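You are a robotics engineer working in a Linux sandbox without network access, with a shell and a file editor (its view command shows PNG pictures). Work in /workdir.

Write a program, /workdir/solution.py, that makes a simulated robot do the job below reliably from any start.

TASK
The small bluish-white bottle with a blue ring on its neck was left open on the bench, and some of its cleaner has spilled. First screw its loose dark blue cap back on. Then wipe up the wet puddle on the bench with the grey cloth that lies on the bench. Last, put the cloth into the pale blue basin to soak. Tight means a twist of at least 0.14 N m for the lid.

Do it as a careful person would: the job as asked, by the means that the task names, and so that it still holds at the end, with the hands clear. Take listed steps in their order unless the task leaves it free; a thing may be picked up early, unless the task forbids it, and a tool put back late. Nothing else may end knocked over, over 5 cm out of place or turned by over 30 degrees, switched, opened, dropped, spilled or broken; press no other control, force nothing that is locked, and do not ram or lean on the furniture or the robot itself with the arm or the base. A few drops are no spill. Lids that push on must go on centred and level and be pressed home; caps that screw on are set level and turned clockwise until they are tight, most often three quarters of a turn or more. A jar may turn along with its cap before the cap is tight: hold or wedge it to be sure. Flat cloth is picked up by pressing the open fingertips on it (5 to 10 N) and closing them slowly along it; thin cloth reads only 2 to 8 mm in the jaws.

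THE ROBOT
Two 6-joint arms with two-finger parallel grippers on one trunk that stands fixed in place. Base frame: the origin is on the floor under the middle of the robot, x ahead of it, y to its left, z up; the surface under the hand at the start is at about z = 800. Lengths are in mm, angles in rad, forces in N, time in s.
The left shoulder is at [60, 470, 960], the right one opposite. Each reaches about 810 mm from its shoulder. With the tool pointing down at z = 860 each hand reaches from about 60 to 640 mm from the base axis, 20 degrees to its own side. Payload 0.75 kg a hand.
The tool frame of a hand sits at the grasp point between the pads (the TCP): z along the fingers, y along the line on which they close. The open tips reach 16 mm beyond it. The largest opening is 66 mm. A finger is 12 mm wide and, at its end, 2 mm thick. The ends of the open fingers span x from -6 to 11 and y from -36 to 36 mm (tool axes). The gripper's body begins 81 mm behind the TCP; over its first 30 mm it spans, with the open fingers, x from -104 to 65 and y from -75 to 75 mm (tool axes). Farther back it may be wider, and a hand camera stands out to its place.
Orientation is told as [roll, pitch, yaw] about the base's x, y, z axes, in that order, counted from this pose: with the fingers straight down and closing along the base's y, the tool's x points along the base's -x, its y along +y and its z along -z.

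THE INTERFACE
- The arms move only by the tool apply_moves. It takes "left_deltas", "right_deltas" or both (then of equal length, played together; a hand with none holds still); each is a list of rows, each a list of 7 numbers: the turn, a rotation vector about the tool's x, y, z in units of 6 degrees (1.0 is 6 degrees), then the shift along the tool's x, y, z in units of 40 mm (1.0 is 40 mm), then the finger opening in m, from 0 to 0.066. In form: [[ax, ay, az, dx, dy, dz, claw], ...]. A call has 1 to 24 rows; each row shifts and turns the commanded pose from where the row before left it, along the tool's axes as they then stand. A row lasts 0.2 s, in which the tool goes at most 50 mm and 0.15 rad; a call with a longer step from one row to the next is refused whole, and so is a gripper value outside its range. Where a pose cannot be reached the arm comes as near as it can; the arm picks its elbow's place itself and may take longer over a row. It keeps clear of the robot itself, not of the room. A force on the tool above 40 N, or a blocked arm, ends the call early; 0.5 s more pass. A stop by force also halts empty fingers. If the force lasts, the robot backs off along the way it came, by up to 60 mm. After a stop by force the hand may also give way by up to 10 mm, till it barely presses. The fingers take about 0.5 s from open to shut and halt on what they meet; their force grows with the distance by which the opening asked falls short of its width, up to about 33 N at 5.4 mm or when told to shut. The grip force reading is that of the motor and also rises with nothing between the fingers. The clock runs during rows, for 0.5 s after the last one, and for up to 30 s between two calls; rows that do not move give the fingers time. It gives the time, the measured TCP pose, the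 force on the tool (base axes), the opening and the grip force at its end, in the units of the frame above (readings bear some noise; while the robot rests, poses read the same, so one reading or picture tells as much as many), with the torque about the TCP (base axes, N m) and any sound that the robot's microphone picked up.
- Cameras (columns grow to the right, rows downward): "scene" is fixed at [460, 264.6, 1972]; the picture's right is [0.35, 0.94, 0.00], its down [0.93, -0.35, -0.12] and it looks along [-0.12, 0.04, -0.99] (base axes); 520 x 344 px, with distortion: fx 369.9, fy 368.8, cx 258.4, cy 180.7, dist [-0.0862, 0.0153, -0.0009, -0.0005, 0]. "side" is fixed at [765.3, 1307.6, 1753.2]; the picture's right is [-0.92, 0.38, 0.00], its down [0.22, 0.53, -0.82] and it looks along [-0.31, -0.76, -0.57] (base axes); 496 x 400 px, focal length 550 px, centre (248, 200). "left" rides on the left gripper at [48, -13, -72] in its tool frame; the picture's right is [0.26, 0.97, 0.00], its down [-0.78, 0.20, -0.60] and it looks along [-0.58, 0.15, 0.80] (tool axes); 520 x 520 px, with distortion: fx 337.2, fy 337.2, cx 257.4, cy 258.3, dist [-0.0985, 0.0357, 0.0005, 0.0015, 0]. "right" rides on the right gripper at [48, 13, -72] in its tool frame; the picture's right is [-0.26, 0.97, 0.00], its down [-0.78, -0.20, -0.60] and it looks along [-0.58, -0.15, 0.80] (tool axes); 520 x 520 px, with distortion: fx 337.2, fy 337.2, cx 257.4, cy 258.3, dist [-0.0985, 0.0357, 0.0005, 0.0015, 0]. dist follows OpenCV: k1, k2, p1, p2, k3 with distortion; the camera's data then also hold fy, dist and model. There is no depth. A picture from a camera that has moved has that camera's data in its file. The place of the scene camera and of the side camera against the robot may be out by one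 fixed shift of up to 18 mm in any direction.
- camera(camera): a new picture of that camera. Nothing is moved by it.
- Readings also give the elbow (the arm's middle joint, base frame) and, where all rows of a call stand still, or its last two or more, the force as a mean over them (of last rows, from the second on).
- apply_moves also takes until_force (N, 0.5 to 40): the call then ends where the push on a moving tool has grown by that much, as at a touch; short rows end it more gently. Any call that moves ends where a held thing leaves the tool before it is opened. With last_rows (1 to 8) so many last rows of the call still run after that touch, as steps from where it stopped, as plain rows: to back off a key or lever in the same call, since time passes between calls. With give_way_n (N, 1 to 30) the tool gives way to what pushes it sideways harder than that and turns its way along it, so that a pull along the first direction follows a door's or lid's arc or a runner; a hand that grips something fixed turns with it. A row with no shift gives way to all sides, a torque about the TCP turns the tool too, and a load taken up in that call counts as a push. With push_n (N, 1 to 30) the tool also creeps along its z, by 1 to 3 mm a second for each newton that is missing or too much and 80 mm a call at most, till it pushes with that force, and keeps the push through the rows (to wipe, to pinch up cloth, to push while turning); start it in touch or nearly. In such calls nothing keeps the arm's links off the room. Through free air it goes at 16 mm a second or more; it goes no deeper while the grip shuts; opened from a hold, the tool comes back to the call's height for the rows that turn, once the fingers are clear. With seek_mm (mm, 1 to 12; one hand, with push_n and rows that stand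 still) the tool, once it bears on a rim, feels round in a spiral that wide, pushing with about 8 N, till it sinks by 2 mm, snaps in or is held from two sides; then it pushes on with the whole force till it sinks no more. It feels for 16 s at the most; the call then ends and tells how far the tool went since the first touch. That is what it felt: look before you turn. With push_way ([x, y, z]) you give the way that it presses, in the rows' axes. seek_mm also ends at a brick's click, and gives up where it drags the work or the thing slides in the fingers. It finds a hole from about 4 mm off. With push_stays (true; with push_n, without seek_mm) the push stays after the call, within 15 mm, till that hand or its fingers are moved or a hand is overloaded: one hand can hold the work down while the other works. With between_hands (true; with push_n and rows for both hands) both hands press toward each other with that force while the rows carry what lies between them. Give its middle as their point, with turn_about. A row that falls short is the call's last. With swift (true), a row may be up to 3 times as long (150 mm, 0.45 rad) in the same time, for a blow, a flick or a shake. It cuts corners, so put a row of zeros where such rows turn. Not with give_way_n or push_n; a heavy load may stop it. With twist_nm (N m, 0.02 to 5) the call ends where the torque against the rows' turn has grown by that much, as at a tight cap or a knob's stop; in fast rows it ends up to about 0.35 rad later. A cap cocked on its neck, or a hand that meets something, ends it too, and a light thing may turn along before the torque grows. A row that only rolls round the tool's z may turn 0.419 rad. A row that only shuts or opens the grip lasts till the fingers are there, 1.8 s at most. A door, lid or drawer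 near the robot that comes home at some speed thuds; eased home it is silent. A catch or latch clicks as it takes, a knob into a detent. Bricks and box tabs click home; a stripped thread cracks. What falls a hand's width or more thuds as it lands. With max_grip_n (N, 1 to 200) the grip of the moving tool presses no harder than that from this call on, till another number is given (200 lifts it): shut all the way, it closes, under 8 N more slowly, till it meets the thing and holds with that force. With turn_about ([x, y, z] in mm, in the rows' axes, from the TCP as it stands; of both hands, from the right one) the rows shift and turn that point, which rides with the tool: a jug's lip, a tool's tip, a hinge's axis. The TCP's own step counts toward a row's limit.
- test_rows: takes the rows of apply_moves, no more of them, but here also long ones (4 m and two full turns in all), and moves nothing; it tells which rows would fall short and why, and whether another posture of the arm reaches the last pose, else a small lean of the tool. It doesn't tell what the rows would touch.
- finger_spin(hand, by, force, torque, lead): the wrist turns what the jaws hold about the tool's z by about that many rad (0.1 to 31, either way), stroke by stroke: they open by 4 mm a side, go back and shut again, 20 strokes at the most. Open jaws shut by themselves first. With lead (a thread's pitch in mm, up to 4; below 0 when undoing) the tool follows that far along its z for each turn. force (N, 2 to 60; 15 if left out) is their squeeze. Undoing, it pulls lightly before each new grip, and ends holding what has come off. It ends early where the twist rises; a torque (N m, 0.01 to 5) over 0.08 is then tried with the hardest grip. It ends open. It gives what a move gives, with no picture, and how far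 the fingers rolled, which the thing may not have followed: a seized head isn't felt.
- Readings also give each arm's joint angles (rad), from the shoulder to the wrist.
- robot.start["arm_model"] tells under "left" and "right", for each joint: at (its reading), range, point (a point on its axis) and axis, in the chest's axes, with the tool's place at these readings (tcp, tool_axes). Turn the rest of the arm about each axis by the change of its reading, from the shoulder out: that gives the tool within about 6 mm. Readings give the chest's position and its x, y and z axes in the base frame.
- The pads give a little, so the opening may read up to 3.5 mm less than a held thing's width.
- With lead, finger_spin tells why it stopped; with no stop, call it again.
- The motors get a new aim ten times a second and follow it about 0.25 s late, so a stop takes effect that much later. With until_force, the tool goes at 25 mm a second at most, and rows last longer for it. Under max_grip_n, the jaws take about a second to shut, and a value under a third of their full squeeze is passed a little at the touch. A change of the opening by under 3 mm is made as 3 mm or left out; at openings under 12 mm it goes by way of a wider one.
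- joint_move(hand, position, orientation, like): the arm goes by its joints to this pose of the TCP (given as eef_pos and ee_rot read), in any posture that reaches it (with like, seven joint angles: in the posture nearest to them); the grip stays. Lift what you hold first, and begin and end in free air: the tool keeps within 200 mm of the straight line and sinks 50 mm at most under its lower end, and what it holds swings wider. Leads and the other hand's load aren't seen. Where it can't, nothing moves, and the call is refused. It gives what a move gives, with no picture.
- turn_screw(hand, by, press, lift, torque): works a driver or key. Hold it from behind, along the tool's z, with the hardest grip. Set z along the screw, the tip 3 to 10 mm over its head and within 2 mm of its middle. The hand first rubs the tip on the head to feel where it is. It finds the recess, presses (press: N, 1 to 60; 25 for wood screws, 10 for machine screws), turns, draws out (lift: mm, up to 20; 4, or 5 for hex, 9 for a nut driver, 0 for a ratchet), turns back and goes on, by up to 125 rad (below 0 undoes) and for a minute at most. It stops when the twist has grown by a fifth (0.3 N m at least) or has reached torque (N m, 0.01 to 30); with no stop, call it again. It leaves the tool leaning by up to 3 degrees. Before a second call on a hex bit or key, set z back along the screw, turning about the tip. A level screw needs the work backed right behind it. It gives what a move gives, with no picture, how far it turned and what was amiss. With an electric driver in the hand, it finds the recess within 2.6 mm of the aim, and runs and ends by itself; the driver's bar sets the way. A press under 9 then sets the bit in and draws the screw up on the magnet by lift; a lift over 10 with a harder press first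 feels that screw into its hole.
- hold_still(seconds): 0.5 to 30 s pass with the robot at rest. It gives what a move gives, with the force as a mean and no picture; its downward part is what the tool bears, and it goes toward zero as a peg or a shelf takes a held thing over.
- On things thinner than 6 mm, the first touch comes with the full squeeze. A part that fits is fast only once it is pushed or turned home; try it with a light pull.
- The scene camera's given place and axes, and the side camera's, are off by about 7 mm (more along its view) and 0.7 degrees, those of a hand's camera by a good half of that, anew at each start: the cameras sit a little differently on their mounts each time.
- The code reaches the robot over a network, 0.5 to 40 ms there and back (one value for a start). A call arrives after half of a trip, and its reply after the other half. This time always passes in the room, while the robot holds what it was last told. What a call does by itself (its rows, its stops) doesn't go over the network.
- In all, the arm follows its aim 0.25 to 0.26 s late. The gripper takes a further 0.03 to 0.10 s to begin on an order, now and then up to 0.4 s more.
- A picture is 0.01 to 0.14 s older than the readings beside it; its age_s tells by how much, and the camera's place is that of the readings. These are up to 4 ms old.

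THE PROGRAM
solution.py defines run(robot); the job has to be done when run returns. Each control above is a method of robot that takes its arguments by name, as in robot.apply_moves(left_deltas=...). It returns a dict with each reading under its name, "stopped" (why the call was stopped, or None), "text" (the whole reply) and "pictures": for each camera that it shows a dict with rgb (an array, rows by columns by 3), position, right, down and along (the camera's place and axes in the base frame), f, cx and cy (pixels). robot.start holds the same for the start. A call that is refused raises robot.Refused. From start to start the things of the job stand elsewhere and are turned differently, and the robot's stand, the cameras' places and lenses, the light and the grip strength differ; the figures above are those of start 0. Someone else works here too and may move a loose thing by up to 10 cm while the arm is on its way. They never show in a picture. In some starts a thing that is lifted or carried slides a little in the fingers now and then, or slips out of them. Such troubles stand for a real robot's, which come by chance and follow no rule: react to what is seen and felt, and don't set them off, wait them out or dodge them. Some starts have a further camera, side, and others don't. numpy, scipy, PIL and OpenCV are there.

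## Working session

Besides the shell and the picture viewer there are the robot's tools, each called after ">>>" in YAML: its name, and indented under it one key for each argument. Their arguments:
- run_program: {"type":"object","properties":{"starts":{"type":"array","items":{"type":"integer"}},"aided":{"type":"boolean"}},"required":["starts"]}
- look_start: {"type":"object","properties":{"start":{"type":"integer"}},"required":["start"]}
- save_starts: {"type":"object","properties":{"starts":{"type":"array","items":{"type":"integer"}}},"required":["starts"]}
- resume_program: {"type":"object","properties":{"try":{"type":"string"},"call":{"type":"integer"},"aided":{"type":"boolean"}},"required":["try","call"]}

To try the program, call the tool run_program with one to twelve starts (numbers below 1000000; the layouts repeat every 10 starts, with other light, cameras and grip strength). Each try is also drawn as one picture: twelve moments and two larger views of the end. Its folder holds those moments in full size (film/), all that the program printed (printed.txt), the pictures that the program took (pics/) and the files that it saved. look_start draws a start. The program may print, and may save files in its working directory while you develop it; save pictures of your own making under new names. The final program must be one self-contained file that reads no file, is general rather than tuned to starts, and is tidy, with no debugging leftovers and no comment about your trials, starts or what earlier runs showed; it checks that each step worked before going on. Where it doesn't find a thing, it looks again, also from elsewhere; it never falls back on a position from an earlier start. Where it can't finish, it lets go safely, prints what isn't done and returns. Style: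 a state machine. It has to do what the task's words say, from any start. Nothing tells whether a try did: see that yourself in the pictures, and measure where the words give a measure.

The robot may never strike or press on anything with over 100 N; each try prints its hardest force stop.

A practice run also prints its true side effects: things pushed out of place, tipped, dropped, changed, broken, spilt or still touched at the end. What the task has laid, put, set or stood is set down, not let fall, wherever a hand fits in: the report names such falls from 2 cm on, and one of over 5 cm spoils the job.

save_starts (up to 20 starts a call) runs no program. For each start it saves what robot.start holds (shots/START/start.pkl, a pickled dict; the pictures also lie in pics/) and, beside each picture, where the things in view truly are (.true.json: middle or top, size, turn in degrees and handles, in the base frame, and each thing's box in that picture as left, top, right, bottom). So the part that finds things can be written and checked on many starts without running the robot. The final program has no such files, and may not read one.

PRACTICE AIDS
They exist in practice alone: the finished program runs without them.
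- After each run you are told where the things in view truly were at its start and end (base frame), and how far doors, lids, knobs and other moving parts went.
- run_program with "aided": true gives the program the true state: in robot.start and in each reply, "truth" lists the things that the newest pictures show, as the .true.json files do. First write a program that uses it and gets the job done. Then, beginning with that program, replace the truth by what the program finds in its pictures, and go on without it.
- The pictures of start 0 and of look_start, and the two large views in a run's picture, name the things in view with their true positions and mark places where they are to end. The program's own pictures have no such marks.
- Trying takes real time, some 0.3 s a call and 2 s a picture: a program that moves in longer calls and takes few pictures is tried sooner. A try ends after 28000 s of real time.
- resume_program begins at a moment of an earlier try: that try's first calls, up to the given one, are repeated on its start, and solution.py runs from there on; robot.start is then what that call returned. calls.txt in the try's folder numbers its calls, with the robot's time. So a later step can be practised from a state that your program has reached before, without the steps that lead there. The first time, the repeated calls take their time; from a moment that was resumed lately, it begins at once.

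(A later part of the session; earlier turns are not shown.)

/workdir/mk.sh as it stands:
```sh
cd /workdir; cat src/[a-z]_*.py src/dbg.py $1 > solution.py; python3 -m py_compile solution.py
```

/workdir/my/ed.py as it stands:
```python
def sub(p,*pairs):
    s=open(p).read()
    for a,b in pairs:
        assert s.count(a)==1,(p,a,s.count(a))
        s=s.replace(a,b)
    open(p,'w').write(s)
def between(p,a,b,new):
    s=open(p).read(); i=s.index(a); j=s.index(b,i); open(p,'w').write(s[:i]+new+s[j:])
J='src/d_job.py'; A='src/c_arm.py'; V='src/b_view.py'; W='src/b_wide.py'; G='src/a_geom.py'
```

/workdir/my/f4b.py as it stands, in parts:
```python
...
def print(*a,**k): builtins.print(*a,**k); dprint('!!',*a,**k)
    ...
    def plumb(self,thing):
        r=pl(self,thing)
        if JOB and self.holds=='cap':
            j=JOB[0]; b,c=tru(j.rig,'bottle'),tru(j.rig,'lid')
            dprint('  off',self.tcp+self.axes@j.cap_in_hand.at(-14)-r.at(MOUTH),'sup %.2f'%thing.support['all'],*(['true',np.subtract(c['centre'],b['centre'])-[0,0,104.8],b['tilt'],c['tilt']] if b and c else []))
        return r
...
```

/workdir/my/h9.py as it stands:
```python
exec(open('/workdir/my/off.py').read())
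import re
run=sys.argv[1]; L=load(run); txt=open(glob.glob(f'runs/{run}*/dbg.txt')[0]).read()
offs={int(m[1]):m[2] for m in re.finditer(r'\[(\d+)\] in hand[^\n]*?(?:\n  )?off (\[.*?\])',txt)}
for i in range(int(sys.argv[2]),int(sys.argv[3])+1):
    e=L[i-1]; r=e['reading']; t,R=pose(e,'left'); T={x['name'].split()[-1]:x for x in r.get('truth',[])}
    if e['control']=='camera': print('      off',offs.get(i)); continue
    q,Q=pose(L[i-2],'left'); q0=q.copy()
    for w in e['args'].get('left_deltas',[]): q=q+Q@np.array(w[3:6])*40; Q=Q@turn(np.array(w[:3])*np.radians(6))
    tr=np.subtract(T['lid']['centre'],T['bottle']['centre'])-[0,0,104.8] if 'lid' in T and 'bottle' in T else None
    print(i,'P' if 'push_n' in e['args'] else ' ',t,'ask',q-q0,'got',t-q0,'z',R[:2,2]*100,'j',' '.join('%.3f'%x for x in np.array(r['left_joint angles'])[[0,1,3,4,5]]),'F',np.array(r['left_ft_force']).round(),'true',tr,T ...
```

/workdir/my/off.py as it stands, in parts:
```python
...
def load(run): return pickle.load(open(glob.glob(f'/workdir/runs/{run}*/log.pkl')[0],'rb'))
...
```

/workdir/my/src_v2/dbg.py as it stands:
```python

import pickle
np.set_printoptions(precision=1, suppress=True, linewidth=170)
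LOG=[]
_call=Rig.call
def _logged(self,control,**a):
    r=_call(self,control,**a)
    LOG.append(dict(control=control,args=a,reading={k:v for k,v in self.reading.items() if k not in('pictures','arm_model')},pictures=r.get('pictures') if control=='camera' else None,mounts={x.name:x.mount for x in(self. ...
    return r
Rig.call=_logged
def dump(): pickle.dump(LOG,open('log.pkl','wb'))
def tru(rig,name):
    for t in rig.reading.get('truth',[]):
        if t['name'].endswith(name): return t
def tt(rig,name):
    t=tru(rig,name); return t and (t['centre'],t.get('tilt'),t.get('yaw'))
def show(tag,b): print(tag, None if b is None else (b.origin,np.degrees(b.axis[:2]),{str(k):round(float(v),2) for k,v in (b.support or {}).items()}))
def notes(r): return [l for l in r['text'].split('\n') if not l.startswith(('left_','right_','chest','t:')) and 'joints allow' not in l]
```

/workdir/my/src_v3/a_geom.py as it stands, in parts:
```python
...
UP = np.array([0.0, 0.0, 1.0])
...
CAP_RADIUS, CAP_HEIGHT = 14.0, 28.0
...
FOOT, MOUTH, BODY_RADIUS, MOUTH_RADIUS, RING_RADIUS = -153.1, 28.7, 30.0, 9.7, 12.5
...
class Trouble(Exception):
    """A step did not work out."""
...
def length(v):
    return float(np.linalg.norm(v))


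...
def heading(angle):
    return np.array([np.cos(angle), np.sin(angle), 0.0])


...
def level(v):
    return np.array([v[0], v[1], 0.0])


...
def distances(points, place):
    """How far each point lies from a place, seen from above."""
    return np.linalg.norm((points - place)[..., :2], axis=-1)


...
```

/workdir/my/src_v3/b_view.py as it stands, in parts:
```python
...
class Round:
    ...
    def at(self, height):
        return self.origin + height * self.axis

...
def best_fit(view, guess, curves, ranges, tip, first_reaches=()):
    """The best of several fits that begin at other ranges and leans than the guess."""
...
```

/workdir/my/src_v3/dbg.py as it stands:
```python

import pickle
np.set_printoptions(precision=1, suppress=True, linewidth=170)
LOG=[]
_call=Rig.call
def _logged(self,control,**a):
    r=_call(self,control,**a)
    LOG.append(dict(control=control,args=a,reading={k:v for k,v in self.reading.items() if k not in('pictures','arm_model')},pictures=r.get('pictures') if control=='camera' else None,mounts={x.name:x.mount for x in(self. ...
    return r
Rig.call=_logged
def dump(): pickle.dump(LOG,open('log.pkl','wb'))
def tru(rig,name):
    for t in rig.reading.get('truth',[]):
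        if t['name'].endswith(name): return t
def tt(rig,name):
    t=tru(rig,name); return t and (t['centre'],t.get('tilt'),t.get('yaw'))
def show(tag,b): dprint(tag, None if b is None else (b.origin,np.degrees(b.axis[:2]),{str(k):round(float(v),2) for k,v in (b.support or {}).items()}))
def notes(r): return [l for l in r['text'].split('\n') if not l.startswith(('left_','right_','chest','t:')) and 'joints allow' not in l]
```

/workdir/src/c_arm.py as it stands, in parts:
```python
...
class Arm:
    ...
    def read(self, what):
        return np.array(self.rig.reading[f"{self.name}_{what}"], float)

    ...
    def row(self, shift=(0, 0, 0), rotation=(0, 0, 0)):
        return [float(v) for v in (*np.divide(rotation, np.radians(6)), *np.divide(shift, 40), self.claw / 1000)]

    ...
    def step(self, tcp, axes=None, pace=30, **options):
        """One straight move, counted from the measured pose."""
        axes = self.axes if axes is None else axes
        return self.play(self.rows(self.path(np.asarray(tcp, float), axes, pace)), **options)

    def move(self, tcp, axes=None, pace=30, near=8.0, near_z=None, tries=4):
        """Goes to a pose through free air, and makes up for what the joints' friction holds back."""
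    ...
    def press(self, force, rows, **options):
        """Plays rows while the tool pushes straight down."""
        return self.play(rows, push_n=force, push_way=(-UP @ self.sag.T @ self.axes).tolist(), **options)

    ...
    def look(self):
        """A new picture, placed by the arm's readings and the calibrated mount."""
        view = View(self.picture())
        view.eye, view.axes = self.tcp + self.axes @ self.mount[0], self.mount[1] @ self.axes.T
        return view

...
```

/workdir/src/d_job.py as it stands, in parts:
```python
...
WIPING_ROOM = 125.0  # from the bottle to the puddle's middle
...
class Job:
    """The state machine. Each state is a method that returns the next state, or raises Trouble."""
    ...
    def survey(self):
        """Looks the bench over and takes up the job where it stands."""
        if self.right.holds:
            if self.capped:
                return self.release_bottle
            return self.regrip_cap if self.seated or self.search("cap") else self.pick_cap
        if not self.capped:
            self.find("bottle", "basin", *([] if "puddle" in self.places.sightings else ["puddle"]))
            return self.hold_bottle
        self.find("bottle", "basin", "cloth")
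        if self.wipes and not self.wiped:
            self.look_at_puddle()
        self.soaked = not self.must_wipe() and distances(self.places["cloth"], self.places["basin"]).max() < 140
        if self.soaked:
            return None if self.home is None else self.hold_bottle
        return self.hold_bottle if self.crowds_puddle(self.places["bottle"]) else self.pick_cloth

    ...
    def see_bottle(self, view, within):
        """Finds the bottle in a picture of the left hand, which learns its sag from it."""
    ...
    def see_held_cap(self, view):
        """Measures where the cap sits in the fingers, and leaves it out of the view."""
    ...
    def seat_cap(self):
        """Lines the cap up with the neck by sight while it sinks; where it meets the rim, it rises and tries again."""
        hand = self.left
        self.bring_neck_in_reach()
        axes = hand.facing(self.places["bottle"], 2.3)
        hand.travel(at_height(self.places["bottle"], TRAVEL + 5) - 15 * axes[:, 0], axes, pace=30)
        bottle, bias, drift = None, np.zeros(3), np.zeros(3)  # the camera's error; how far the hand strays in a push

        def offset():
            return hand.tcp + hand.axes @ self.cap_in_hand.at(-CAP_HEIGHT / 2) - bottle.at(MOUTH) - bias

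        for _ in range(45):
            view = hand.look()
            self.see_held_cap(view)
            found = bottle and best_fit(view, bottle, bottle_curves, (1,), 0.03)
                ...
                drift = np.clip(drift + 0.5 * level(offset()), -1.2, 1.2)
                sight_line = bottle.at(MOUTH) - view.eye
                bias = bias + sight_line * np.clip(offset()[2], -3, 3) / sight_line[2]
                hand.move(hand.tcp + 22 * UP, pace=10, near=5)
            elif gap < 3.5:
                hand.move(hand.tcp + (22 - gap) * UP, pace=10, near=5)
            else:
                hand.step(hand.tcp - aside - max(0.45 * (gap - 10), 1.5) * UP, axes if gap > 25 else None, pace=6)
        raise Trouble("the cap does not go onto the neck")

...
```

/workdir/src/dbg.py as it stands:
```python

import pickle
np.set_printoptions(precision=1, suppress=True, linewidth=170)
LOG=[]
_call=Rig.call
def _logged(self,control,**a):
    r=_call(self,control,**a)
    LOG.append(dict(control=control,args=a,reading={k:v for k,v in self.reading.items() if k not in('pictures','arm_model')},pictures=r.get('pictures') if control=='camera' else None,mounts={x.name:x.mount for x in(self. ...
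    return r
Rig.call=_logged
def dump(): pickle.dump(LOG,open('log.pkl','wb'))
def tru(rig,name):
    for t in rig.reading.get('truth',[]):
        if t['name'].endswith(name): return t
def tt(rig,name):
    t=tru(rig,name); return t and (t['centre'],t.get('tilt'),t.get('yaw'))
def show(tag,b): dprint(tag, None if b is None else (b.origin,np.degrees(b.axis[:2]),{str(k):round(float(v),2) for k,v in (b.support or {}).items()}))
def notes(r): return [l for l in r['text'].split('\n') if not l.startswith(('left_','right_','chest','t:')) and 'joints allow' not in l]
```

```bash
cd /workdir; cat > my/i1.py <<'E'
import re,glob,sys,numpy as np
np.set_printoptions(precision=1,suppress=True)
al=[]
for d in sorted(glob.glob('runs/0[12]*')):
    try: t=open(d+'/dbg.txt').read()
    except: continue
    rows=[(np.array(a.split(),float),np.array(b.split(),float)) for a,b in re.findall(r'off \[(.*?)\] sup \S+ true \[(.*?)\]',t)]
    rows=[(a-b) for a,b in rows if a[2]<22]
    if rows and int(d[5:8])>=18:
        m=np.mean(rows,0); al.append(m); print(d[5:],len(rows),m)
al=np.array(al); print(al.mean(0),al.std(0)); print(np.round(np.corrcoef(al.T),2)*10)
E
python3 my/i1.py; python3 my/h9.py 028_start39 44 84
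```

```text
026_start21 4 [-0.2 -1.4  1.1]
026_start22 8 [ 0.3 -1.1  1.5]
026_start24 2 [-0.4 -0.1  0.8]
026_start25 2 [-0.1 -0.   1.9]
026_start27 2 [ 0.7 -0.3  0.8]
026_start29 3 [-0.3 -0.1  1.1]
027_start30 4 [ 0.9 -0.6  1.9]
027_start31 3 [ 0.8 -0.9  2.1]
027_start32 4 [-0.5 -0.1  1. ]
027_start34 3 [-0.1 -0.8  0.8]
027_start35 2 [-0.4  0.4  2.3]
027_start36 12 [ 0.1 -0.4  1.6]
027_start37 4 [ 0.8 -0.1  1.3]
027_start38 10 [-0.3 -0.4  0.6]
027_start39 2 [ 0.1 -0.2  2.3]
028_start30 6 [ 0.2 -0.1  2.1]
028_start31 5 [-0.5 -0.9  2.3]
028_start32 8 [0.1 0.1 0.5]
028_start34 1 [0.3 0.3 1.2]
028_start35 1 [-0.2  0.5  1.5]
028_start36 2 [-0.1 -0.6  1.2]
028_start37 7 [ 0.7 -0.   1.7]
028_start39 30 [-0.1 -0.5  2.2]
[ 0.1 -0.3  1.5] [0.4 0.5 0.6]
[[10.  -0.9  0.9]
 [-0.9 10.  -0.1]
 [ 0.9 -0.1 10. ]]
44   [ 306.4   39.6 1017.1] ask [ -1.3   3.8 -16.7] got [ -2.1   1.5 -27.4] z [-5.7 -2.6] j 1.025 0.510 0.983 0.063 1.658 F [ 10. -15.   7.] true [-2.  -2.  16.2] 1
      off [-1.4 -2.1 19.7]
46   [ 308.4   40.9 1012.1] ask [ 1.4  2.1 -4.3] got [ 2.   1.3 -5. ] z [-5.9 -2.3] j 1.021 0.510 1.000 0.065 1.642 F [ 10. -16.   7.] true [ 0.   0.  11.2] 1
      off [ 0.3 -0.6 13.6]
48   [ 307.9   42.  1006.8] ask [-0.3  0.6 -1.6] got [-0.5  1.1 -5.3] z [-6.4 -1.8] j 1.019 0.510 1.018 0.065 1.632 F [ 10. -18.   5.] true [1.  1.  6.2] 2
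      off [0.1 0.8 8.1]
50   [ 308.6   42.2 1001.3] ask [  0.    0.  -14.1] got [ 0.7  0.2 -5.5] z [-6.  -2.8] j 1.018 0.501 1.051 0.066 1.597 F [ 10. -18.  14.] true [1.  1.  0.2] 1
51 P [ 308.7   42.1 1001.2] ask [0. 0. 0.] got [ 0.1 -0.1 -0.1] z [-5.6 -3.4] j 1.018 0.496 1.059 0.066 1.588 F [ 11. -18.  14.] true [1.  1.  1.2] 0
52 P [ 308.7   42.1 1001.2] ask [0. 0. 0.] got [0. 0. 0.] z [-5.7 -3.5] j 1.018 0.494 1.063 0.066 1.585 F [ 12. -18.  14.] true [1.  1.  1.2] 0
53   [ 307.    44.  1018.9] ask [ 0.  0. 22.] got [-1.7  1.9 17.7] z [-6.1 -3. ] j 1.018 0.492 1.005 0.068 1.649 F [-11.  17. -11.] true [ 0.   3.  18.2] 1
      off [-0.6  1.8 20.2]
55   [ 308.    42.7 1019.7] ask [-0.1 -3.5 -3.5] got [ 1.  -1.3  0.8] z [-5.9 -3.3] j 1.018 0.496 0.997 0.068 1.651 F [-11.  21.  -9.] true [ 1.   1.  19.2] 0
      off [ 0.4  0.5 21.4]
57   [ 307.    40.4 1017.5] ask [-1.  -2.3 -4. ] got [-1.  -2.3 -2.2] z [-5.9 -3.3] j 1.023 0.503 0.993 0.068 1.648 F [-7. 13. -2.] true [ 0.  -1.  16.2] 0
      off [-0.7 -2.1 19.5]
59   [ 307.8   38.7 1016.8] ask [ 0.1  0.4 -3.2] got [ 0.8 -1.7 -0.7] z [-5.5 -3.9] j 1.023 0.504 0.993 0.068 1.639 F [ 3. -6.  8.] true [ 0.  -3.  16.2] 0
      off [ 0.3 -3.9 18.7]
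61   [ 307.6   39.2 1009.4] ask [-1.   2.2 -2.8] got [-0.2  0.5 -7.4] z [-5.9 -3.3] j 1.023 0.504 1.016 0.068 1.621 F [  6. -10.   8.] true [ 0.  -2.   9.2] 0
      off [-0.1 -3.1 11.3]
63   [ 306.5   40.7 1003.1] ask [-0.6  1.4 -1.5] got [-1.1  1.5 -6.3] z [-6.3 -2.5] j 1.023 0.504 1.037 0.068 1.611 F [ 10. -15.   7.] true [-1.  -2.   2.2] 1
      off [-1.2 -1.8  5.3]
65   [ 306.3   40.5 1001.1] ask [ 0.   0.  -8.8] got [-0.2 -0.2 -2. ] z [-5.6 -3.7] j 1.023 0.494 1.065 0.068 1.581 F [ 12. -18.  16.] true [-1.  -1.   1.2] 0
66 P [ 306.3   40.6 1001. ] ask [0. 0. 0.] got [ 0.   0.1 -0.1] z [-5.4 -3.9] j 1.023 0.489 1.070 0.068 1.576 F [  8. -12.  12.] true [-1.  -1.   1.2] 0
67 P [ 306.3   40.6 1001. ] ask [0. 0. 0.] got [0. 0. 0.] z [-5.3 -4.2] j 1.023 0.489 1.072 0.068 1.574 F [ 10. -16.  15.] true [-1.  -1.   1.2] 0
68   [ 305.    42.3 1019.2] ask [ 0.  0. 22.] got [-1.3  1.7 18.2] z [-5.7 -3.4] j 1.023 0.489 1.012 0.068 1.641 F [-12.  21. -10.] true [-2.   0.  18.2] 0
      off [-2.3 -0.3 20.5]
70   [ 306.3   40.4 1017.3] ask [ 2.1 -1.5 -3.3] got [ 1.3 -1.9 -1.9] z [-5.7 -3.4] j 1.023 0.499 1.000 0.068 1.642 F [-13.  22.  -9.] true [-1.  -2.  16.2] 0
      off [-1.1 -2.3 19.5]
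72   [ 307.3   39.9 1017.4] ask [ 1.   0.5 -2.9] got [ 1.  -0.5  0.1] z [-5.4 -3.7] j 1.021 0.499 0.998 0.068 1.639 F [ 1. -4.  6.] true [ 0.  -2.  17.2] 0
      off [-0.2 -2.7 19. ]
74   [ 307.6   39.8 1013.1] ask [ 0.   0.9 -2.6] got [ 0.3 -0.1 -4.3] z [-5.6 -3.7] j 1.021 0.501 1.011 0.068 1.628 F [ 5. -8.  8.] true [ 0.  -2.  12.2] 0
      off [ 0.2 -2.5 15.3]
76   [ 307.4   41.1 1008.3] ask [-0.3  0.7 -1.5] got [-0.2  1.3 -4.8] z [-5.9 -3. ] j 1.021 0.501 1.026 0.068 1.618 F [  6. -12.   7.] true [ 0.  -1.   7.2] 1
      off [-0.2 -1.4 10.3]
78   [ 307.7   40.4 1000.1] ask [  0.    0.  -13.1] got [ 0.3 -0.7 -8.2] z [-5.6 -3.9] j 1.021 0.496 1.063 0.068 1.580 F [  9. -18.  16.] true [ 0.  -2.  -0.8] 3
79 P [307.4  39.9 997. ] ask [0. 0. 0.] got [-0.3 -0.5 -3.1] z [-5.5 -4.1] j 1.021 0.494 1.075 0.070 1.566 F [  6. -12.  11.] true [-1.  -4.  -1.8] 16
80 P [307.8  40.5 993.6] ask [0. 0. 0.] got [ 0.4  0.6 -3.4] z [-5.4 -4.5] j 1.019 0.489 1.094 0.070 1.548 F [  6. -10.  13.] true [-1.  -3.  -6.8] 15
81   [ 306.7   41.9 1007.6] ask [ 0.  0. 22.] got [-1.1  1.4 14. ] z [-6.  -3.4] j 1.019 0.492 1.042 0.070 1.609 F [-13.  20. -10.] true [-1.  -2.   7.2] 15
82   [ 308.1   40.8 1015.8] ask [ 1.1 -1.4  8. ] got [ 1.4 -1.1  8.2] z [-5.3 -4.2] j 1.019 0.494 1.014 0.068 1.627 F [-7. 11. -3.] true [ 0.  -3.  15.2] 15
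      off None
84   [ 307.9   41.3 1046.3] ask [ 0.   0.  29.2] got [-0.2  0.5 30.5] z [-4.9 -5. ] j 1.019 0.501 0.901 0.070 1.724 F [-15.  22. -10.] true [ 1.  -3.  46.2] 14
```

```bash
cd /workdir; cat > my/i2.py <<'E'
exec(open('/workdir/my/off.py').read())
import re
for d in sorted(sum((glob.glob(f'runs/{r}_*') for r in sys.argv[1:]),[])):
    try: L=pickle.load(open(d+'/log.pkl','rb')); txt=open(d+'/dbg.txt').read()
    except Exception: continue
    offs={int(m[1]):np.array(m[2].split(),float) for m in re.finditer(r'\[(\d+)\] in hand[^\n]*?(?:\n  )?off \[(.*?)\]',txt)}
    for i,e in enumerate(L):
        if e['args'].get('push_n')==5 and L[i-1]['args'].get('push_n')!=5:
            P=lambda k:np.array(L[k]['reading']['left_eef_pos'])
            o=offs.get(i-1)
            if o is None: continue
            a=P(i-2); s=f"{d[5:]:14s} {o} -> {o+P(i-1)-a} |{np.hypot(*(o+P(i-1)-a)[:2]):.1f}| F {np.array(L[i-1]['reading']['left_ft_force'])[2]-np.array(L[i-3]['reading']['left_ft_force'])[2]:.0f}"
            k=i
            while L[k]['args'].get('push_n')==5: s+=f" {(o+P(k)-a)[2]:.1f}"; k+=1
            print(s,'' if (o+P(k-1)-a)[2]<-15 else 'FAIL')
E
python3 my/i2.py 018 022 023 026 027 028
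```

```text
023_start100   [ 0.2 -0.2  7.3] -> [ 0.5  0.6 -8.5] |0.8| F -1 -19.7 
023_start101   [0.1 0.2 6.4] -> [ 1.1 -1.7  1.3] |2.0| F 10 1.4 1.3 FAIL
023_start101   [ 0.1 -0.8 12.2] -> [ 0.8 -1.4  1.7] |1.6| F 12 1.7 1.6 FAIL
023_start101   [-0.  -0.7  9.6] -> [ 0.3 -1.6  1.8] |1.6| F 7 1.8 1.8 FAIL
023_start101   [ 0.  -1.5 10.6] -> [ 0.1 -1.8  0.9] |1.8| F 9 -1.4 -19.6 
023_start102   [-0.7 -0.3  8.2] -> [-0.7  0.2 -5. ] |0.7| F 0 -20.1 
023_start104   [-0.2  0.2  4.2] -> [ 0.4  0.2 -5.4] |0.4| F -1 -19.4 
023_start105   [0.2 0.4 8.9] -> [ 0.3  0.4 -5. ] |0.5| F 0 -19.9 
023_start106   [-0.1 -0.2 10.3] -> [-0.2  1.  -4.5] |1.0| F -1 -20.1 
023_start107   [-0.  -0.5  8.4] -> [-0.4 -0.1 -5.3] |0.4| F 0 -19.6 
023_start108   [-0.7  0.2  7.9] -> [-0.4 -0.5 -4.1] |0.6| F 1 -19.9 
023_start109   [-0.4 -0.4  6.4] -> [ 0.3  0.8 -8.2] |0.9| F -2 -19.5 
023_start110   [ 0.5 -0.4  5.8] -> [ 0.6 -0.8 -4.2] |1.0| F -0 -19.3 
023_start111   [ 0.3 -0.2  6.5] -> [ 1.2  0.3 -5.6] |1.2| F -2 -19.7 
023_start112   [-0.2 -0.2  8.3] -> [ 0.5  0.6 -5.4] |0.8| F -0 -20.4 
026_start21    [-0.7  0.   7.1] -> [-0.4  0.7 -4.8] |0.8| F -1 -19.8 
026_start22    [-0.7  0.1  6.1] -> [-0.7  0.7  1.8] |1.0| F 3 1.7 1.7 FAIL
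026_start22    [ 0.1 -0.2  5.3] -> [-0.9 -0.2 -4.7] |0.9| F -0 -20.0 
026_start24    [-0.7 -0.   4.9] -> [-0.9  0.  -5.9] |0.9| F -4 -20.0 
026_start25    [-0.4  0.3  9. ] -> [ 0.4  0.4 -6.1] |0.6| F -1 -19.3 
026_start27    [-0.3 -0.2  9.1] -> [-0.8  0.  -9.5] |0.8| F -5 -21.0 
026_start29    [-0.5 -0.6  6.2] -> [ 0.7  0.4 -7.2] |0.8| F -1 -19.9 
027_start30    [-0.   0.4  6.8] -> [-0.8 -0.4 -6. ] |0.9| F 4 -19.9 
027_start31    [-0.2 -0.7  7.6] -> [ 0.4 -0.3 -5.2] |0.5| F -1 -19.2 
027_start32    [-0.6  0.1  6.1] -> [-0.5  0.8 -5.7] |0.9| F -0 -20.5 
027_start34    [ 0.3 -0.4  4.8] -> [ 0.8  0.3 -3.6] |0.9| F -0 -19.4 
027_start35    [-0.6  0.3  9.5] -> [ 0.  -0.2 -3.4] |0.2| F 4 -19.6 
027_start36    [ 0.3  0.5 10. ] -> [ 0.1  0.2 -3.1] |0.2| F 2 -19.9 
027_start37    [ 0.7  0.4 10.8] -> [ 0.3  0.5 -8.3] |0.6| F -2 -19.4 
027_start38    [0.  0.2 9.1] -> [ 0.3 -0.2  1.1] |0.4| F 7 1.1 -9.7 FAIL
027_start38    [-0.4  2.1  1.3] -> [0.3 1.5 0.8] |1.5| F 9 0.7 0.6 FAIL
027_start38    [-0.3 -0.4  7.4] -> [-0.8  0.1 -8. ] |0.8| F -1 -20.8 
027_start39    [-0.2 -0.7  7. ] -> [ 0.3 -0.5 -6.2] |0.6| F -1 -19.3 
028_start30    [-0.  -0.8 10.9] -> [ 0.6 -1.6 -6.5] |1.7| F -1 -19.2 
028_start31    [-0.3  0.2  4.2] -> [ 0.   0.3 -4.7] |0.3| F 0 -19.3 
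028_start32    [ 0.3 -0.2  8.8] -> [ 0.1  0.6 -7.2] |0.6| F -1 -20.2 
028_start34    [ 0.3 -0.7  9.4] -> [ 0.9 -0.9 -6.5] |1.3| F -1 -19.5 
028_start35    [-0.2 -0.5  6.7] -> [-0.3 -0.7 -3.8] |0.8| F -1 -19.7 
028_start36    [-0.3 -0.6  8. ] -> [-0.3  0.  -4.4] |0.3| F -0 -20.0 
028_start37    [-0.2 -0.   9.6] -> [-0.8  0.7 -9. ] |1.1| F -2 -19.2 
028_start39    [0.1 0.8 8.1] -> [0.8 1.  2.6] |1.3| F 8 2.5 2.5 FAIL
028_start39    [-1.2 -1.8  5.3] -> [-1.4 -2.   3.3] |2.4| F 9 3.2 3.2 FAIL
028_start39    [-0.2 -1.4 10.3] -> [ 0.1 -2.1  2.1] |2.1| F 9 -1.0 -4.4 FAIL
028_start39    [ 0.6  0.4 10.8] -> [1.1 0.3 2.9] |1.1| F 9 3.0 2.9 FAIL
028_start39    [-1.2 -1.5  6.6] -> [-0.7 -2.1  2.6] |2.2| F 9 2.4 1.3 FAIL
028_start39    [ 0.7  0.2 10.2] -> [-0.2 -0.7 -4.9] |0.7| F -1 -18.7 
```

```bash
cd /workdir; cp -r src my/src_v4; python3 - <<'E'
exec(open('my/ed.py').read())
between(J,"        bottle, bias, drift = None","        raise Trouble(\"the cap does not go onto the neck\")","""        bottle, aim = None, np.zeros(3)

        def offset():
            return hand.tcp + hand.axes @ self.cap_in_hand.at(-CAP_HEIGHT / 2) - bottle.at(MOUTH)

        for _ in range(50):
            view = hand.look()
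            self.see_held_cap(view)
            found = bottle and best_fit(view, bottle, bottle_curves, (1,), 0.03)
            bottle = hand.plumb(found) if found and found.support["all"] > 0.6 else self.see_bottle(view, 60)
            aside, gap = level(offset()) - aim, offset()[2]
            if gap < 11 and length(aside) < 0.8:
                hand.step(hand.tcp - max(gap + 6, 3) * UP, pace=3)
                for _ in range(3 if offset()[2] < -0.5 else 0):
                    hand.press(5, [hand.row()] * 8)
                    if offset()[2] < -15:
                        hand.holds, self.seated = None, True
                        return self.tighten
                aim = np.clip(0.6 * aim - 0.4 * level(offset()), -0.8, 0.8)
                hand.move(hand.tcp + (22 - offset()[2]) * UP, pace=10, near=5)
            elif gap < 3.5:
                hand.move(hand.tcp + (22 - gap) * UP, pace=10, near=5)
            else:
                hand.step(hand.tcp - aside - max(0.45 * (gap - 10), 1.5) * UP, axes if gap > 25 else None, pace=6)
""")
sub(J,(".max() < 140\n",".max() < 120\n"))
E
cat my/f3.py | tail -n +$(($(wc -l < my/wrap.py)+1)); echo ------; cat my/f4b.py | tail -n +$(($(wc -l < my/wrap.py)+1)); echo -----;  cat my/f1.py | tail -n +$(($(wc -l < my/wrap.py)+1))
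```

```text
def run(robot):
    job=Job(robot); rng=np.random.default_rng(int(abs(robot.start['left_eef_pos'][0])*10))
    done=set()
    def inject(state,name):
        f=getattr(job,state)
        def g(*a):
            if state not in done:
                done.add(state); w=heading(rng.uniform(0,6.28))*rng.uniform(60,100)
                print('INJECT',state,name,w); job.places.shift(name,w)
            return f(*a)
        g.__name__=state; setattr(job,state,g)
    inject('hold_bottle','bottle'); inject('pick_cap','cap'); inject('pick_cloth','cloth'); inject('inspect','basin')
    try: job.run()
    finally: dump()
------
PLAN={0:('inspect',1,.4),1:('inspect',1,.45),2:('inspect',1,.5),4:('inspect',1,.42),5:('inspect',1,.5),6:('inspect',1,.48),7:('inspect',1,.55),8:('wipe',6,.9),9:('inspect',1,.42)}
BAS={0:(469,518),1:(479,462),2:(441,473),4:(424,459),5:(511,402),6:(575,470),7:(426,436),8:(406,482),9:(464,461)}
def run(robot):
    import sys
    job=Job(robot); b=tru(job.rig,'basin')['centre']; lay=min(BAS,key=lambda k:length(np.subtract(BAS[k],b[:2])))
    state,n,share=PLAN[lay]; N=[0]; hand=job.left; play=hand.play
    def inside():
        f=sys._getframe()
        while f:
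            if f.f_code.co_name==state: return True
            f=f.f_back
    def faulty(rows,**o):
        if hand.holds=='cloth' and inside():
            N[0]+=1
            if N[0]==n+1:
                k=int(len(rows)*share); play(rows[:k],**o); print('INJECT drop',state,hand.tcp)
                play([[0]*6+[0.05]]*4+[[0]*7]*4); return play(rows[k:],**o)
        return play(rows,**o)
    hand.play=faulty
    try: job.run()
    finally: dump()
-----
        if N[0]==0: job.cap_in_hand.axis=-job.cap_in_hand.axis
        N[0]+=1
        print('in hand',job.cap_in_hand.axis*100)
        return lc(job)
    job.cap_grip=grip; job.lift_cap=lift_cap
    try: job.run()
    finally: dump()
```

```bash
cd /workdir; cat my/wrap.py > my/f5.py; cat >> my/f5.py <<'E'
BAS={0:(469,518),1:(479,462),2:(441,473),4:(424,459),5:(511,402),6:(575,470),7:(426,436),8:(406,482),9:(464,461)}
PLAN={0:'seat regrip',1:'seat fetch',2:'seat rewipe',4:'seat room',5:'seat room',6:'seat fetch',7:'seat regrip rewipe',8:'seat fetch room',9:'seat regrip2 rewipe'}
def run(robot):
    import sys
    global WIPING_ROOM
    job=Job(robot); b=tru(job.rig,'basin')['centre']; lay=min(BAS,key=lambda k:length(np.subtract(BAS[k],b[:2])))
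    plan=PLAN[lay].split(); print('PLAN',plan); rng=np.random.default_rng(lay)
    done=set()
    if 'seat' in plan:
        e=1.2*heading(lay*0.7); sh=Job.see_held_cap
        def see(view):
            sh(job,view); job.cap_in_hand.origin=job.cap_in_hand.origin+e
        job.see_held_cap=see
    if 'regrip' in plan or 'regrip2' in plan:
        tw=Job.twist
        def twist():
            if job.turned>(1.5 if 'regrip' in plan else 4.0) and 'r' not in done: done.add('r'); raise Trouble('INJECT')
            return tw(job)
        job.twist=twist
    if 'fetch' in plan:
        cg=job.cloth_grip
        def cloth_grip(hand):
            if 'f' not in done: done.add('f'); return None,None,np.inf
            return cg(hand)
        job.cloth_grip=cloth_grip
    if 'rewipe' in plan:
        ww=job.wiping_way
        def way():
            a,w=ww()
            if 'w' not in done:
                done.add('w'); m=w.mean(0); return a,m+(w-m)*0.2+heading(lay)*70
            return a,w
        job.wiping_way=way
    if 'room' in plan:
        rb=job.release_bottle
        def release_bottle():
            global WIPING_ROOM
            r=rb()
            if 'm' not in done:
                done.add('m'); WIPING_ROOM=distances(job.places['bottle'],job.places['puddle'].mean(0))+25; print('INJECT room',WIPING_ROOM)
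            return r
        job.release_bottle=release_bottle
    try: job.run()
    finally: dump()
E
sh mk.sh my/f5.py
```

```text
(no output)
```

>>> run_program:
  starts: [30,31,32,34,35,36,37,38,39]
  aided: true

```text
start 30: the program ran to its end; ended at 202 s after 132 calls; force stops 0; side effects: none; picture: runs/029_start30/film.png
truly, at the start (base frame, mm): tile wash bottle middle [286.0, 29.0, 891.0], turned -147.0 degrees; square grey cloth middle [519.0, -43.0, 818.0], its own corners [[547.0, 30.0, 803.0], [478.0, -51.0, 803.0], [532.0, -193.0, 803.0], [433.0, -22.0, 804.0]], 33% lying open; pale blue basin middle [469.0, 518.0, 866.0], turned -18.0 degrees; lid middle [310.0, 170.0, 814.0], turned -90.0 degrees
truly, at the end (base frame, mm): tile wash bottle middle [288.0, 28.0, 891.0], turned -149.0 degrees; square grey cloth middle [477.0, 523.0, 830.0], its own corners [[417.0, 510.0, 807.0], [458.0, 495.0, 818.0], [483.0, 479.0, 807.0], [404.0, 475.0, 825.0]], 19% lying open; pale blue basin middle [469.0, 518.0, 866.0], turned -18.0 degrees
truly, parts that move: spray bottle trigger turns from 0 (shut) to 20 (open) degrees: -0 at the start, -0 to -0 on the way, -0 at the end; blue bench drawer slides from 0 (shut) to 330 (open) mm: 0 at the start, 0 to 0 on the way, 0 at the end
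PLAN ['seat', 'regrip']
tighten: INJECT
The job is done.

start 31: the program ran to its end; ended at 250 s after 164 calls; force stops 0; side effects: none; picture: runs/029_start31/film.png
truly, at the start (base frame, mm): tile wash bottle middle [297.0, 35.0, 891.0], turned -106.0 degrees; square grey cloth middle [519.0, -93.0, 818.0], its own corners [[547.0, -20.0, 803.0], [478.0, -101.0, 803.0], [532.0, -242.0, 803.0], [433.0, -72.0, 804.0]], 33% lying open; pale blue basin middle [479.0, 462.0, 866.0], turned -11.0 degrees; lid middle [310.0, 120.0, 814.0], turned -90.0 degrees
truly, at the end (base frame, mm): tile wash bottle middle [281.0, 23.0, 891.0], turned -106.0 degrees; square grey cloth middle [485.0, 442.0, 830.0], its own corners [[426.0, 484.0, 807.0], [507.0, 413.0, 824.0], [518.0, 387.0, 807.0], [421.0, 383.0, 807.0]], 23% lying open; pale blue basin middle [479.0, 462.0, 866.0], turned -11.0 degrees
truly, parts that move: spray bottle trigger turns from 0 (shut) to 20 (open) degrees: -0 at the start, -0 to -0 on the way, -0 at the end
PLAN ['seat', 'fetch']
The job is done.

start 32: the program ran to its end; ended at 215 s after 132 calls; force stops 0; side effects: none; picture: runs/029_start32/film.png
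truly, at the start (base frame, mm): tile wash bottle middle [300.0, 9.0, 891.0], turned -25.0 degrees; square grey cloth middle [519.0, -93.0, 818.0], its own corners [[547.0, -20.0, 803.0], [478.0, -101.0, 803.0], [532.0, -242.0, 803.0], [433.0, -72.0, 804.0]], 33% lying open; pale blue basin middle [441.0, 473.0, 866.0], turned -114.0 degrees; lid middle [310.0, 120.0, 814.0], turned -90.0 degrees
truly, at the end (base frame, mm): tile wash bottle middle [295.0, 5.0, 891.0], turned -22.0 degrees; square grey cloth middle [437.0, 450.0, 829.0], its own corners [[332.0, 465.0, 807.0], [447.0, 402.0, 829.0], [410.0, 425.0, 807.0], [374.0, 409.0, 819.0]], 25% lying open; pale blue basin middle [441.0, 473.0, 866.0], turned -114.0 degrees
truly, parts that move: spray bottle trigger turns from 0 (shut) to 20 (open) degrees: -0 at the start, -0 to -0 on the way, -0 at the end; blue bench drawer slides from 0 (shut) to 330 (open) mm: 0 at the start, 0 to 0 on the way, 0 at the end
PLAN ['seat', 'rewipe']
The job is done.

start 34: the program ran to its end; ended at 223 s after 150 calls; force stops 0; side effects: none; picture: runs/029_start34/film.png
truly, at the start (base frame, mm): tile wash bottle middle [289.0, 17.0, 891.0], turned 124.0 degrees; square grey cloth middle [569.0, -93.0, 818.0], its own corners [[597.0, -20.0, 803.0], [528.0, -101.0, 803.0], [582.0, -243.0, 803.0], [483.0, -72.0, 804.0]], 33% lying open; pale blue basin middle [424.0, 459.0, 866.0], turned -99.0 degrees; lid middle [360.0, 120.0, 814.0], turned -90.0 degrees
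truly, at the end (base frame, mm): tile wash bottle middle [288.0, 22.0, 891.0], turned 130.0 degrees; square grey cloth middle [569.0, -93.0, 818.0], its own corners [[597.0, -20.0, 803.0], [528.0, -101.0, 803.0], [582.0, -243.0, 803.0], [483.0, -72.0, 804.0]], 33% lying open; pale blue basin middle [424.0, 459.0, 866.0], turned -99.0 degrees
truly, parts that move: yellow bench drawer slides from 0 (shut) to 330 (open) mm: 0 at the start, 0 to 0 on the way, 0 at the end; green bench drawer slides from 0 (shut) to 330 (open) mm: 0 at the start, 0 to 0 on the way, 0 at the end
PLAN ['seat', 'room']
INJECT room 226.14439775913658
hold_bottle: the bottle is not where it was seen
hold_bottle: the bottle is not where it was seen
hold_bottle: the bottle is not where it was seen
hold_bottle: the bottle is not where it was seen
hold_bottle: the bottle is not where it was seen
hold_bottle: the bottle is not where it was seen
Not done: wiping up the puddle, putting the cloth in the basin.

start 35: the program ran to its end; ended at 219 s after 145 calls; force stops 0; side effects: none; picture: runs/029_start35/film.png
truly, at the start (base frame, mm): tile wash bottle middle [314.0, 76.0, 891.0], turned 118.0 degrees; square grey cloth middle [519.0, -43.0, 818.0], its own corners [[547.0, 30.0, 803.0], [478.0, -51.0, 803.0], [532.0, -192.0, 803.0], [433.0, -22.0, 804.0]], 33% lying open; pale blue basin middle [511.0, 402.0, 866.0], turned -91.0 degrees; lid middle [310.0, 170.0, 814.0], turned -90.0 degrees
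truly, at the end (base frame, mm): tile wash bottle middle [294.0, 59.0, 891.0], turned 119.0 degrees; square grey cloth middle [519.0, -43.0, 818.0], its own corners [[547.0, 30.0, 803.0], [478.0, -51.0, 803.0], [532.0, -192.0, 803.0], [433.0, -22.0, 804.0]], 33% lying open; pale blue basin middle [511.0, 402.0, 866.0], turned -91.0 degrees; lid middle [294.0, 59.0, 972.0], turned -32.0 degrees
PLAN ['seat', 'room']
INJECT room 180.0124046001033
hold_bottle: the bottle is not where it was seen
hold_bottle: the bottle is not where it was seen
hold_bottle: the bottle is not where it was seen
hold_bottle: the bottle is not where it was seen
hold_bottle: the bottle is not where it was seen
hold_bottle: the bottle is not where it was seen
Not done: wiping up the puddle, putting the cloth in the basin.

start 36: the program ran to its end; ended at 208 s after 128 calls; force stops 0; side effects: none; picture: runs/029_start36/film.png
truly, at the start (base frame, mm): tile wash bottle middle [266.0, 71.0, 891.0], turned 10.0 degrees; square grey cloth middle [519.0, -43.0, 818.0], its own corners [[547.0, 30.0, 803.0], [478.0, -51.0, 803.0], [532.0, -192.0, 803.0], [433.0, -22.0, 804.0]], 33% lying open; pale blue basin middle [575.0, 470.0, 866.0], turned -5.0 degrees; lid middle [310.0, 170.0, 814.0], turned -90.0 degrees
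truly, at the end (base frame, mm): tile wash bottle middle [261.0, 73.0, 891.0], turned 10.0 degrees; square grey cloth middle [586.0, 464.0, 828.0], its own corners [[513.0, 475.0, 807.0], [598.0, 438.0, 839.0], [628.0, 383.0, 807.0], [553.0, 404.0, 815.0]], 25% lying open; pale blue basin middle [575.0, 470.0, 866.0], turned -5.0 degrees; lid middle [261.0, 73.0, 972.0], turned -25.0 degrees
truly, parts that move: spray bottle trigger turns from 0 (shut) to 20 (open) degrees: -0 at the start, -0 to -0 on the way, -0 at the end
PLAN ['seat', 'fetch']
The job is done.

start 37: the program ran to its end; ended at 258 s after 164 calls; force stops 0; side effects: none; picture: runs/029_start37/film.png
truly, at the start (base frame, mm): tile wash bottle middle [381.0, -53.0, 891.0], turned -20.0 degrees; square grey cloth middle [519.0, -93.0, 818.0], its own corners [[547.0, -20.0, 803.0], [478.0, -101.0, 803.0], [532.0, -242.0, 803.0], [433.0, -72.0, 804.0]], 33% lying open; pale blue basin middle [426.0, 436.0, 866.0], turned -175.0 degrees; lid middle [310.0, 120.0, 814.0], turned -90.0 degrees
truly, at the end (base frame, mm): tile wash bottle middle [382.0, -60.0, 891.0], turned -23.0 degrees; square grey cloth middle [448.0, 439.0, 828.0], its own corners [[376.0, 460.0, 807.0], [467.0, 393.0, 808.0], [467.0, 422.0, 806.0], [407.0, 404.0, 807.0]], 25% lying open; pale blue basin middle [426.0, 436.0, 866.0], turned -175.0 degrees
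truly, parts that move: spray bottle trigger turns from 0 (shut) to 20 (open) degrees: -0 at the start, -0 to -0 on the way, -0 at the end
PLAN ['seat', 'regrip', 'rewipe']
tighten: INJECT
The job is done.

start 38: the program ran to its end; ended at 248 s after 169 calls; force stops 0; side effects: none; picture: runs/029_start38/film.png
truly, at the start (base frame, mm): tile wash bottle middle [322.0, -5.0, 891.0], turned -12.0 degrees; square grey cloth middle [519.0, -93.0, 818.0], its own corners [[547.0, -20.0, 803.0], [478.0, -101.0, 803.0], [532.0, -242.0, 803.0], [433.0, -72.0, 804.0]], 33% lying open; pale blue basin middle [406.0, 482.0, 866.0], turned 8.0 degrees; lid middle [310.0, 120.0, 814.0], turned -90.0 degrees
truly, at the end (base frame, mm): tile wash bottle middle [314.0, -16.0, 891.0], turned -13.0 degrees; square grey cloth middle [519.0, -93.0, 818.0], its own corners [[547.0, -20.0, 803.0], [478.0, -101.0, 803.0], [532.0, -242.0, 803.0], [433.0, -72.0, 804.0]], 33% lying open; pale blue basin middle [406.0, 482.0, 866.0], turned 8.0 degrees
PLAN ['seat', 'fetch', 'room']
INJECT room 190.11922975913728
hold_bottle: the bottle is not where it was seen
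hold_bottle: the bottle is not where it was seen
hold_bottle: the bottle is not where it was seen
hold_bottle: the bottle is not where it was seen
hold_bottle: the bottle is not where it was seen
hold_bottle: the bottle is not where it was seen
Not done: wiping up the puddle, putting the cloth in the basin.

start 39: the program ran to its end; ended at 296 s after 191 calls; force stops 0; side effects: none; picture: runs/029_start39/film.png
truly, at the start (base frame, mm): tile wash bottle middle [328.0, 17.0, 891.0], turned 3.0 degrees; square grey cloth middle [569.0, -43.0, 818.0], its own corners [[597.0, 30.0, 803.0], [528.0, -51.0, 803.0], [582.0, -192.0, 803.0], [483.0, -22.0, 804.0]], 33% lying open; pale blue basin middle [464.0, 461.0, 866.0], turned 179.0 degrees; lid middle [360.0, 170.0, 814.0], turned -90.0 degrees
truly, at the end (base frame, mm): tile wash bottle middle [329.0, 15.0, 891.0], turned 5.0 degrees; square grey cloth middle [470.0, 454.0, 828.0], its own corners [[373.0, 452.0, 807.0], [472.0, 411.0, 837.0], [455.0, 395.0, 807.0], [405.0, 425.0, 823.0]], 23% lying open; pale blue basin middle [464.0, 461.0, 866.0], turned 179.0 degrees
truly, parts that move: yellow bench drawer slides from 0 (shut) to 330 (open) mm: 0 at the start, 0 to 0 on the way, 0 at the end; green bench drawer slides from 0 (shut) to 330 (open) mm: 0 at the start, 0 to 0 on the way, 0 at the end; spray bottle trigger turns from 0 (shut) to 20 (open) degrees: -0 at the start, -0 to -0 on the way, -0 at the end
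PLAN ['seat', 'regrip2', 'rewipe']
tighten: INJECT
The job is done.
```

```bash
cd /workdir; python3 my/i2.py 029; for s in 34 35 38; do grep -n -A14 "INJECT room" runs/029_start$s/dbg.txt | cut -c1-220; done; cat my/c2.py my/off.py
```

```text
029_start30    [ 0.1 -0.3  9.3] -> [ 0.3 -0.1 -7.6] |0.3| F -0 -19.1 
029_start31    [0.1 0.3 4.9] -> [-0.8  0.  -5.4] |0.8| F -1 -18.8 
029_start32    [ 0.  -0.4  6.9] -> [-0.7  0.4 -8. ] |0.8| F -2 -20.3 
029_start34    [0.2 0.3 9.1] -> [-0.3  0.1 -7.5] |0.3| F 1 -20.0 
029_start35    [0.4 0.3 5.6] -> [ 0.3 -0.1 -6. ] |0.3| F 0 -19.2 
029_start36    [0.6 0.4 9.9] -> [ 1.4  0.4 -3.1] |1.5| F -0 -19.8 
029_start37    [ 0.5 -0.1  9.3] -> [ 1.7 -0.5 -5.3] |1.8| F 0 -20.3 
029_start38    [ 0.3 -0.7  7.7] -> [-0.2 -0.6 -6.6] |0.6| F -1 -20.3 
029_start39    [-0.5  0.1 10.3] -> [-0.5 -0.8 -4.5] |0.9| F 0 -18.9 
56:!! INJECT room 226.14439775913658
57-== survey t=140.5 call=101
58-  seen basin [424.7 456.2] bottle [279.2  13.4] cap [358.  112.2]* cloth [564.9 -98.1] puddle [469.1  97. ] still wet [469.1  97. ] [4.1 4.2] [ 9.4 -2.4]
59-== hold_bottle t=140.5 call=102
60-  [105] find_cap (array([266.6,  38.7, 966.7]), array([-4.2, -3.2]), {'body': 0.9, 'all': 0.9})
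61-  [105] find_bottle None
62-  true ([288.0, 22.0, 891.0], 0, 130.0) ([288.0, 22.0, 972.0], 0, 60.0) ([569.0, -93.0, 818.0], None, None)
63-!! hold_bottle: the bottle is not where it was seen
64-== recover t=145.6 call=105
65-  true ([288.0, 22.0, 891.0], 0, 130.0) None ([569.0, -93.0, 818.0], None, None)
66-== survey t=154.1 call=109
67-  seen basin [424.7 456.1] bottle [279.2  13.4] cap [358.  112.2]* cloth [565.2 -97.2] puddle [469.1  97. ] still wet [469.1  97. ] [4.1 4.2] [ 9.4 -2.4]
68-== hold_bottle t=154.1 call=110
69-  [113] find_cap (array([267.2,  40.8, 967.3]), array([-3.9, -2.4]), {'body': 0.88, 'all': 0.88})
70-  [113] find_bottle None
58:!! INJECT room 180.0124046001033
59-== survey t=134.8 call=96
60-  seen basin [515.2 400.9] bottle [297.   59.8] cap [312.5 175. ]* cloth [517.9 -41.2] puddle [426.7 151.6] still wet [426.7 151.6] [-0.6  7.7] [-5.4  6.8]
61-== hold_bottle t=134.8 call=97
62-  [100] find_cap (array([299.6,  56.2, 980.3]), array([-1.9, -6.7]), {'body': 0.84, 'all': 0.84})
63-  [100] find_bottle None
64-  true ([294.0, 59.0, 891.0], 0, 119.0) ([294.0, 59.0, 972.0], 0, -32.0) ([519.0, -43.0, 818.0], None, None)
65-!! hold_bottle: the bottle is not where it was seen
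66-== recover t=139.9 call=100
67-  true ([294.0, 59.0, 891.0], 0, 119.0) ([294.0, 59.0, 972.0], 0, -32.0) ([519.0, -43.0, 818.0], None, None)
68-== survey t=148.7 call=104
69-  seen basin [515.2 400.9] bottle [297.   59.8] cap [312.5 175. ]* cloth [518. -41.] puddle [426.7 151.6] still wet [426.7 151.6] [-0.6  7.7] [-5.4  6.8]
70-== hold_bottle t=148.7 call=105
71-  [109] find_cap (array([300. ,  56.3, 980.7]), array([ 0. , -2.6]), {'body': 0.85, 'all': 0.85})
72-  [109] find_bottle None
66:!! INJECT room 190.11922975913728
67-== survey t=165.3 call=120
68-  seen basin [415.9 479.4] bottle [316.5 -20.3] cap [307.1 118.7]* cloth [ 519.7 -100.3] puddle [428.2  94.9] still wet [428.2  94.9] [13.8 -3.8] [-0.9 -1.8]
69-== hold_bottle t=165.3 call=121
70-  [124] find_cap (array([329.4, -28.3, 982.1]), array([-4. , -6.1]), {'body': 0.86, 'all': 0.86})
71-  [124] find_bottle None
72-  true ([314.0, -16.0, 891.0], 0, -13.0) ([314.0, -16.0, 972.0], 0, 101.0) ([519.0, -93.0, 818.0], None, None)
73-!! hold_bottle: the bottle is not where it was seen
74-== recover t=170.3 call=124
75-  true ([314.0, -16.0, 891.0], 0, -13.0) None ([519.0, -93.0, 818.0], None, None)
76-== survey t=179.1 call=128
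77-  seen basin [415.8 479.6] bottle [316.5 -20.3] cap [307.1 118.7]* cloth [ 519.8 -100.3] puddle [428.2  94.9] still wet [428.2  94.9] [13.8 -3.8] [-0.9 -1.8]
78-== hold_bottle t=179.1 call=129
79-  [133] find_cap (array([329.6, -27.7, 982. ]), array([-0.3, -0.8]), {'body': 0.87, 'all': 0.87})
80-  [133] find_bottle None
exec(open('/workdir/my/off.py').read())
ims=[]
for a in sys.argv[1:]:
    run,cam,idx=a.split(':'); L=load(run)
    for v in views(L,cam):
        if v.i in map(int,idx.split(',')): ims.append(draw(v))
sheet(ims,min(3,len(ims)))
import glob,pickle,sys
for f in sorted(glob.glob('/workdir/src/[a-z]_*.py')): exec(compile(open(f).read(),f,'exec'))
np.set_printoptions(precision=1, suppress=True, linewidth=170)
def load(run): return pickle.load(open(glob.glob(f'/workdir/runs/{run}*/log.pkl')[0],'rb'))
def pose(e,h): return np.array(e['reading'][h+'_eef_pos']),Rotation.from_euler('xyz',e['reading'][h+'_ee_rot']).as_matrix()@FINGERS_DOWN
def views(L,cam):
    out=[]
    for i,e in enumerate(L):
        if e['pictures'] and cam in e['pictures']:
            v=View(e['pictures'][cam]); v.e=e; v.i=i+1
            if cam in('left','right'):
                v.tcp,v.tool=pose(e,cam); m=e['mounts'][cam]
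                if m is not None: v.eye,v.axes=v.tcp+v.tool@m[0],m[1]@v.tool.T
            out.append(v)
    return out
LAST=[]
_fo=fit_outline
def fit_outline(view,curves,project,*a):
    x,s=_fo(view,curves,project,*a); view.last=[(project(x,p),k) for p,k in curves(x) if len(p)>1]; return x,s
def draw(v,k=1,crop=None,sz=None):
    im=cv2.resize(v.rgb[...,::-1].astype(np.uint8),None,fx=k,fy=k,interpolation=cv2.INTER_CUBIC); cs=getattr(v,'last',[])
    for px,kind in cs:
        for q in px: cv2.circle(im,tuple(np.round(q*k+(k-1)/2).astype(int).tolist()),1,(0,0,255),-1)
    if crop:
        q=np.vstack([p for p,_ in cs]).mean(0)*k if cs else np.array(im.shape[1::-1])/2
        q=np.clip(q-crop/2,0,np.array(im.shape[1::-1])-crop).astype(int); im=im[q[1]:q[1]+crop,q[0]:q[0]+crop].copy()
    cv2.putText(im,str(getattr(v,'i','')),(3,14),0,0.5,(0,0,255),1)
    return im
def sheet(ims,cols,out='/workdir/my/a.png',sz=None):
    if sz: ims=[cv2.resize(i,None,fx=sz/max(i.shape),fy=sz/max(i.shape),interpolation=cv2.INTER_AREA) for i in ims]
    H=max(i.shape[0] for i in ims); W=max(i.shape[1] for i in ims); ims=[cv2.copyMakeBorder(i,0,H-i.shape[0],0,W-i.shape[1],0) for i in ims]
    while len(ims)%cols: ims.append(np.zeros_like(ims[0]))
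    cv2.imwrite(out,np.vstack([np.hstack(ims[i:i+cols]) for i in range(0,len(ims),cols)]))
def show(tag,b): print(tag, None if b is None else (b.origin,np.degrees(b.axis[:2]),{str(k):round(float(v),2) for k,v in (b.support or {}).items()}))
import json,os
def shot(s):
    st=pickle.load(open(f'/workdir/shots/{s}/start.pkl','rb')); T={}
    for f in glob.glob(f'/workdir/shots/{s}/pics/*.true.json'):
        for t in json.load(open(f))['things']: T[t['name'].split()[-1]]=t
    return st,T
def shots(): return sorted(int(d) for d in os.listdir('/workdir/shots') if os.path.exists(f'/workdir/shots/{d}/start.pkl'))
```

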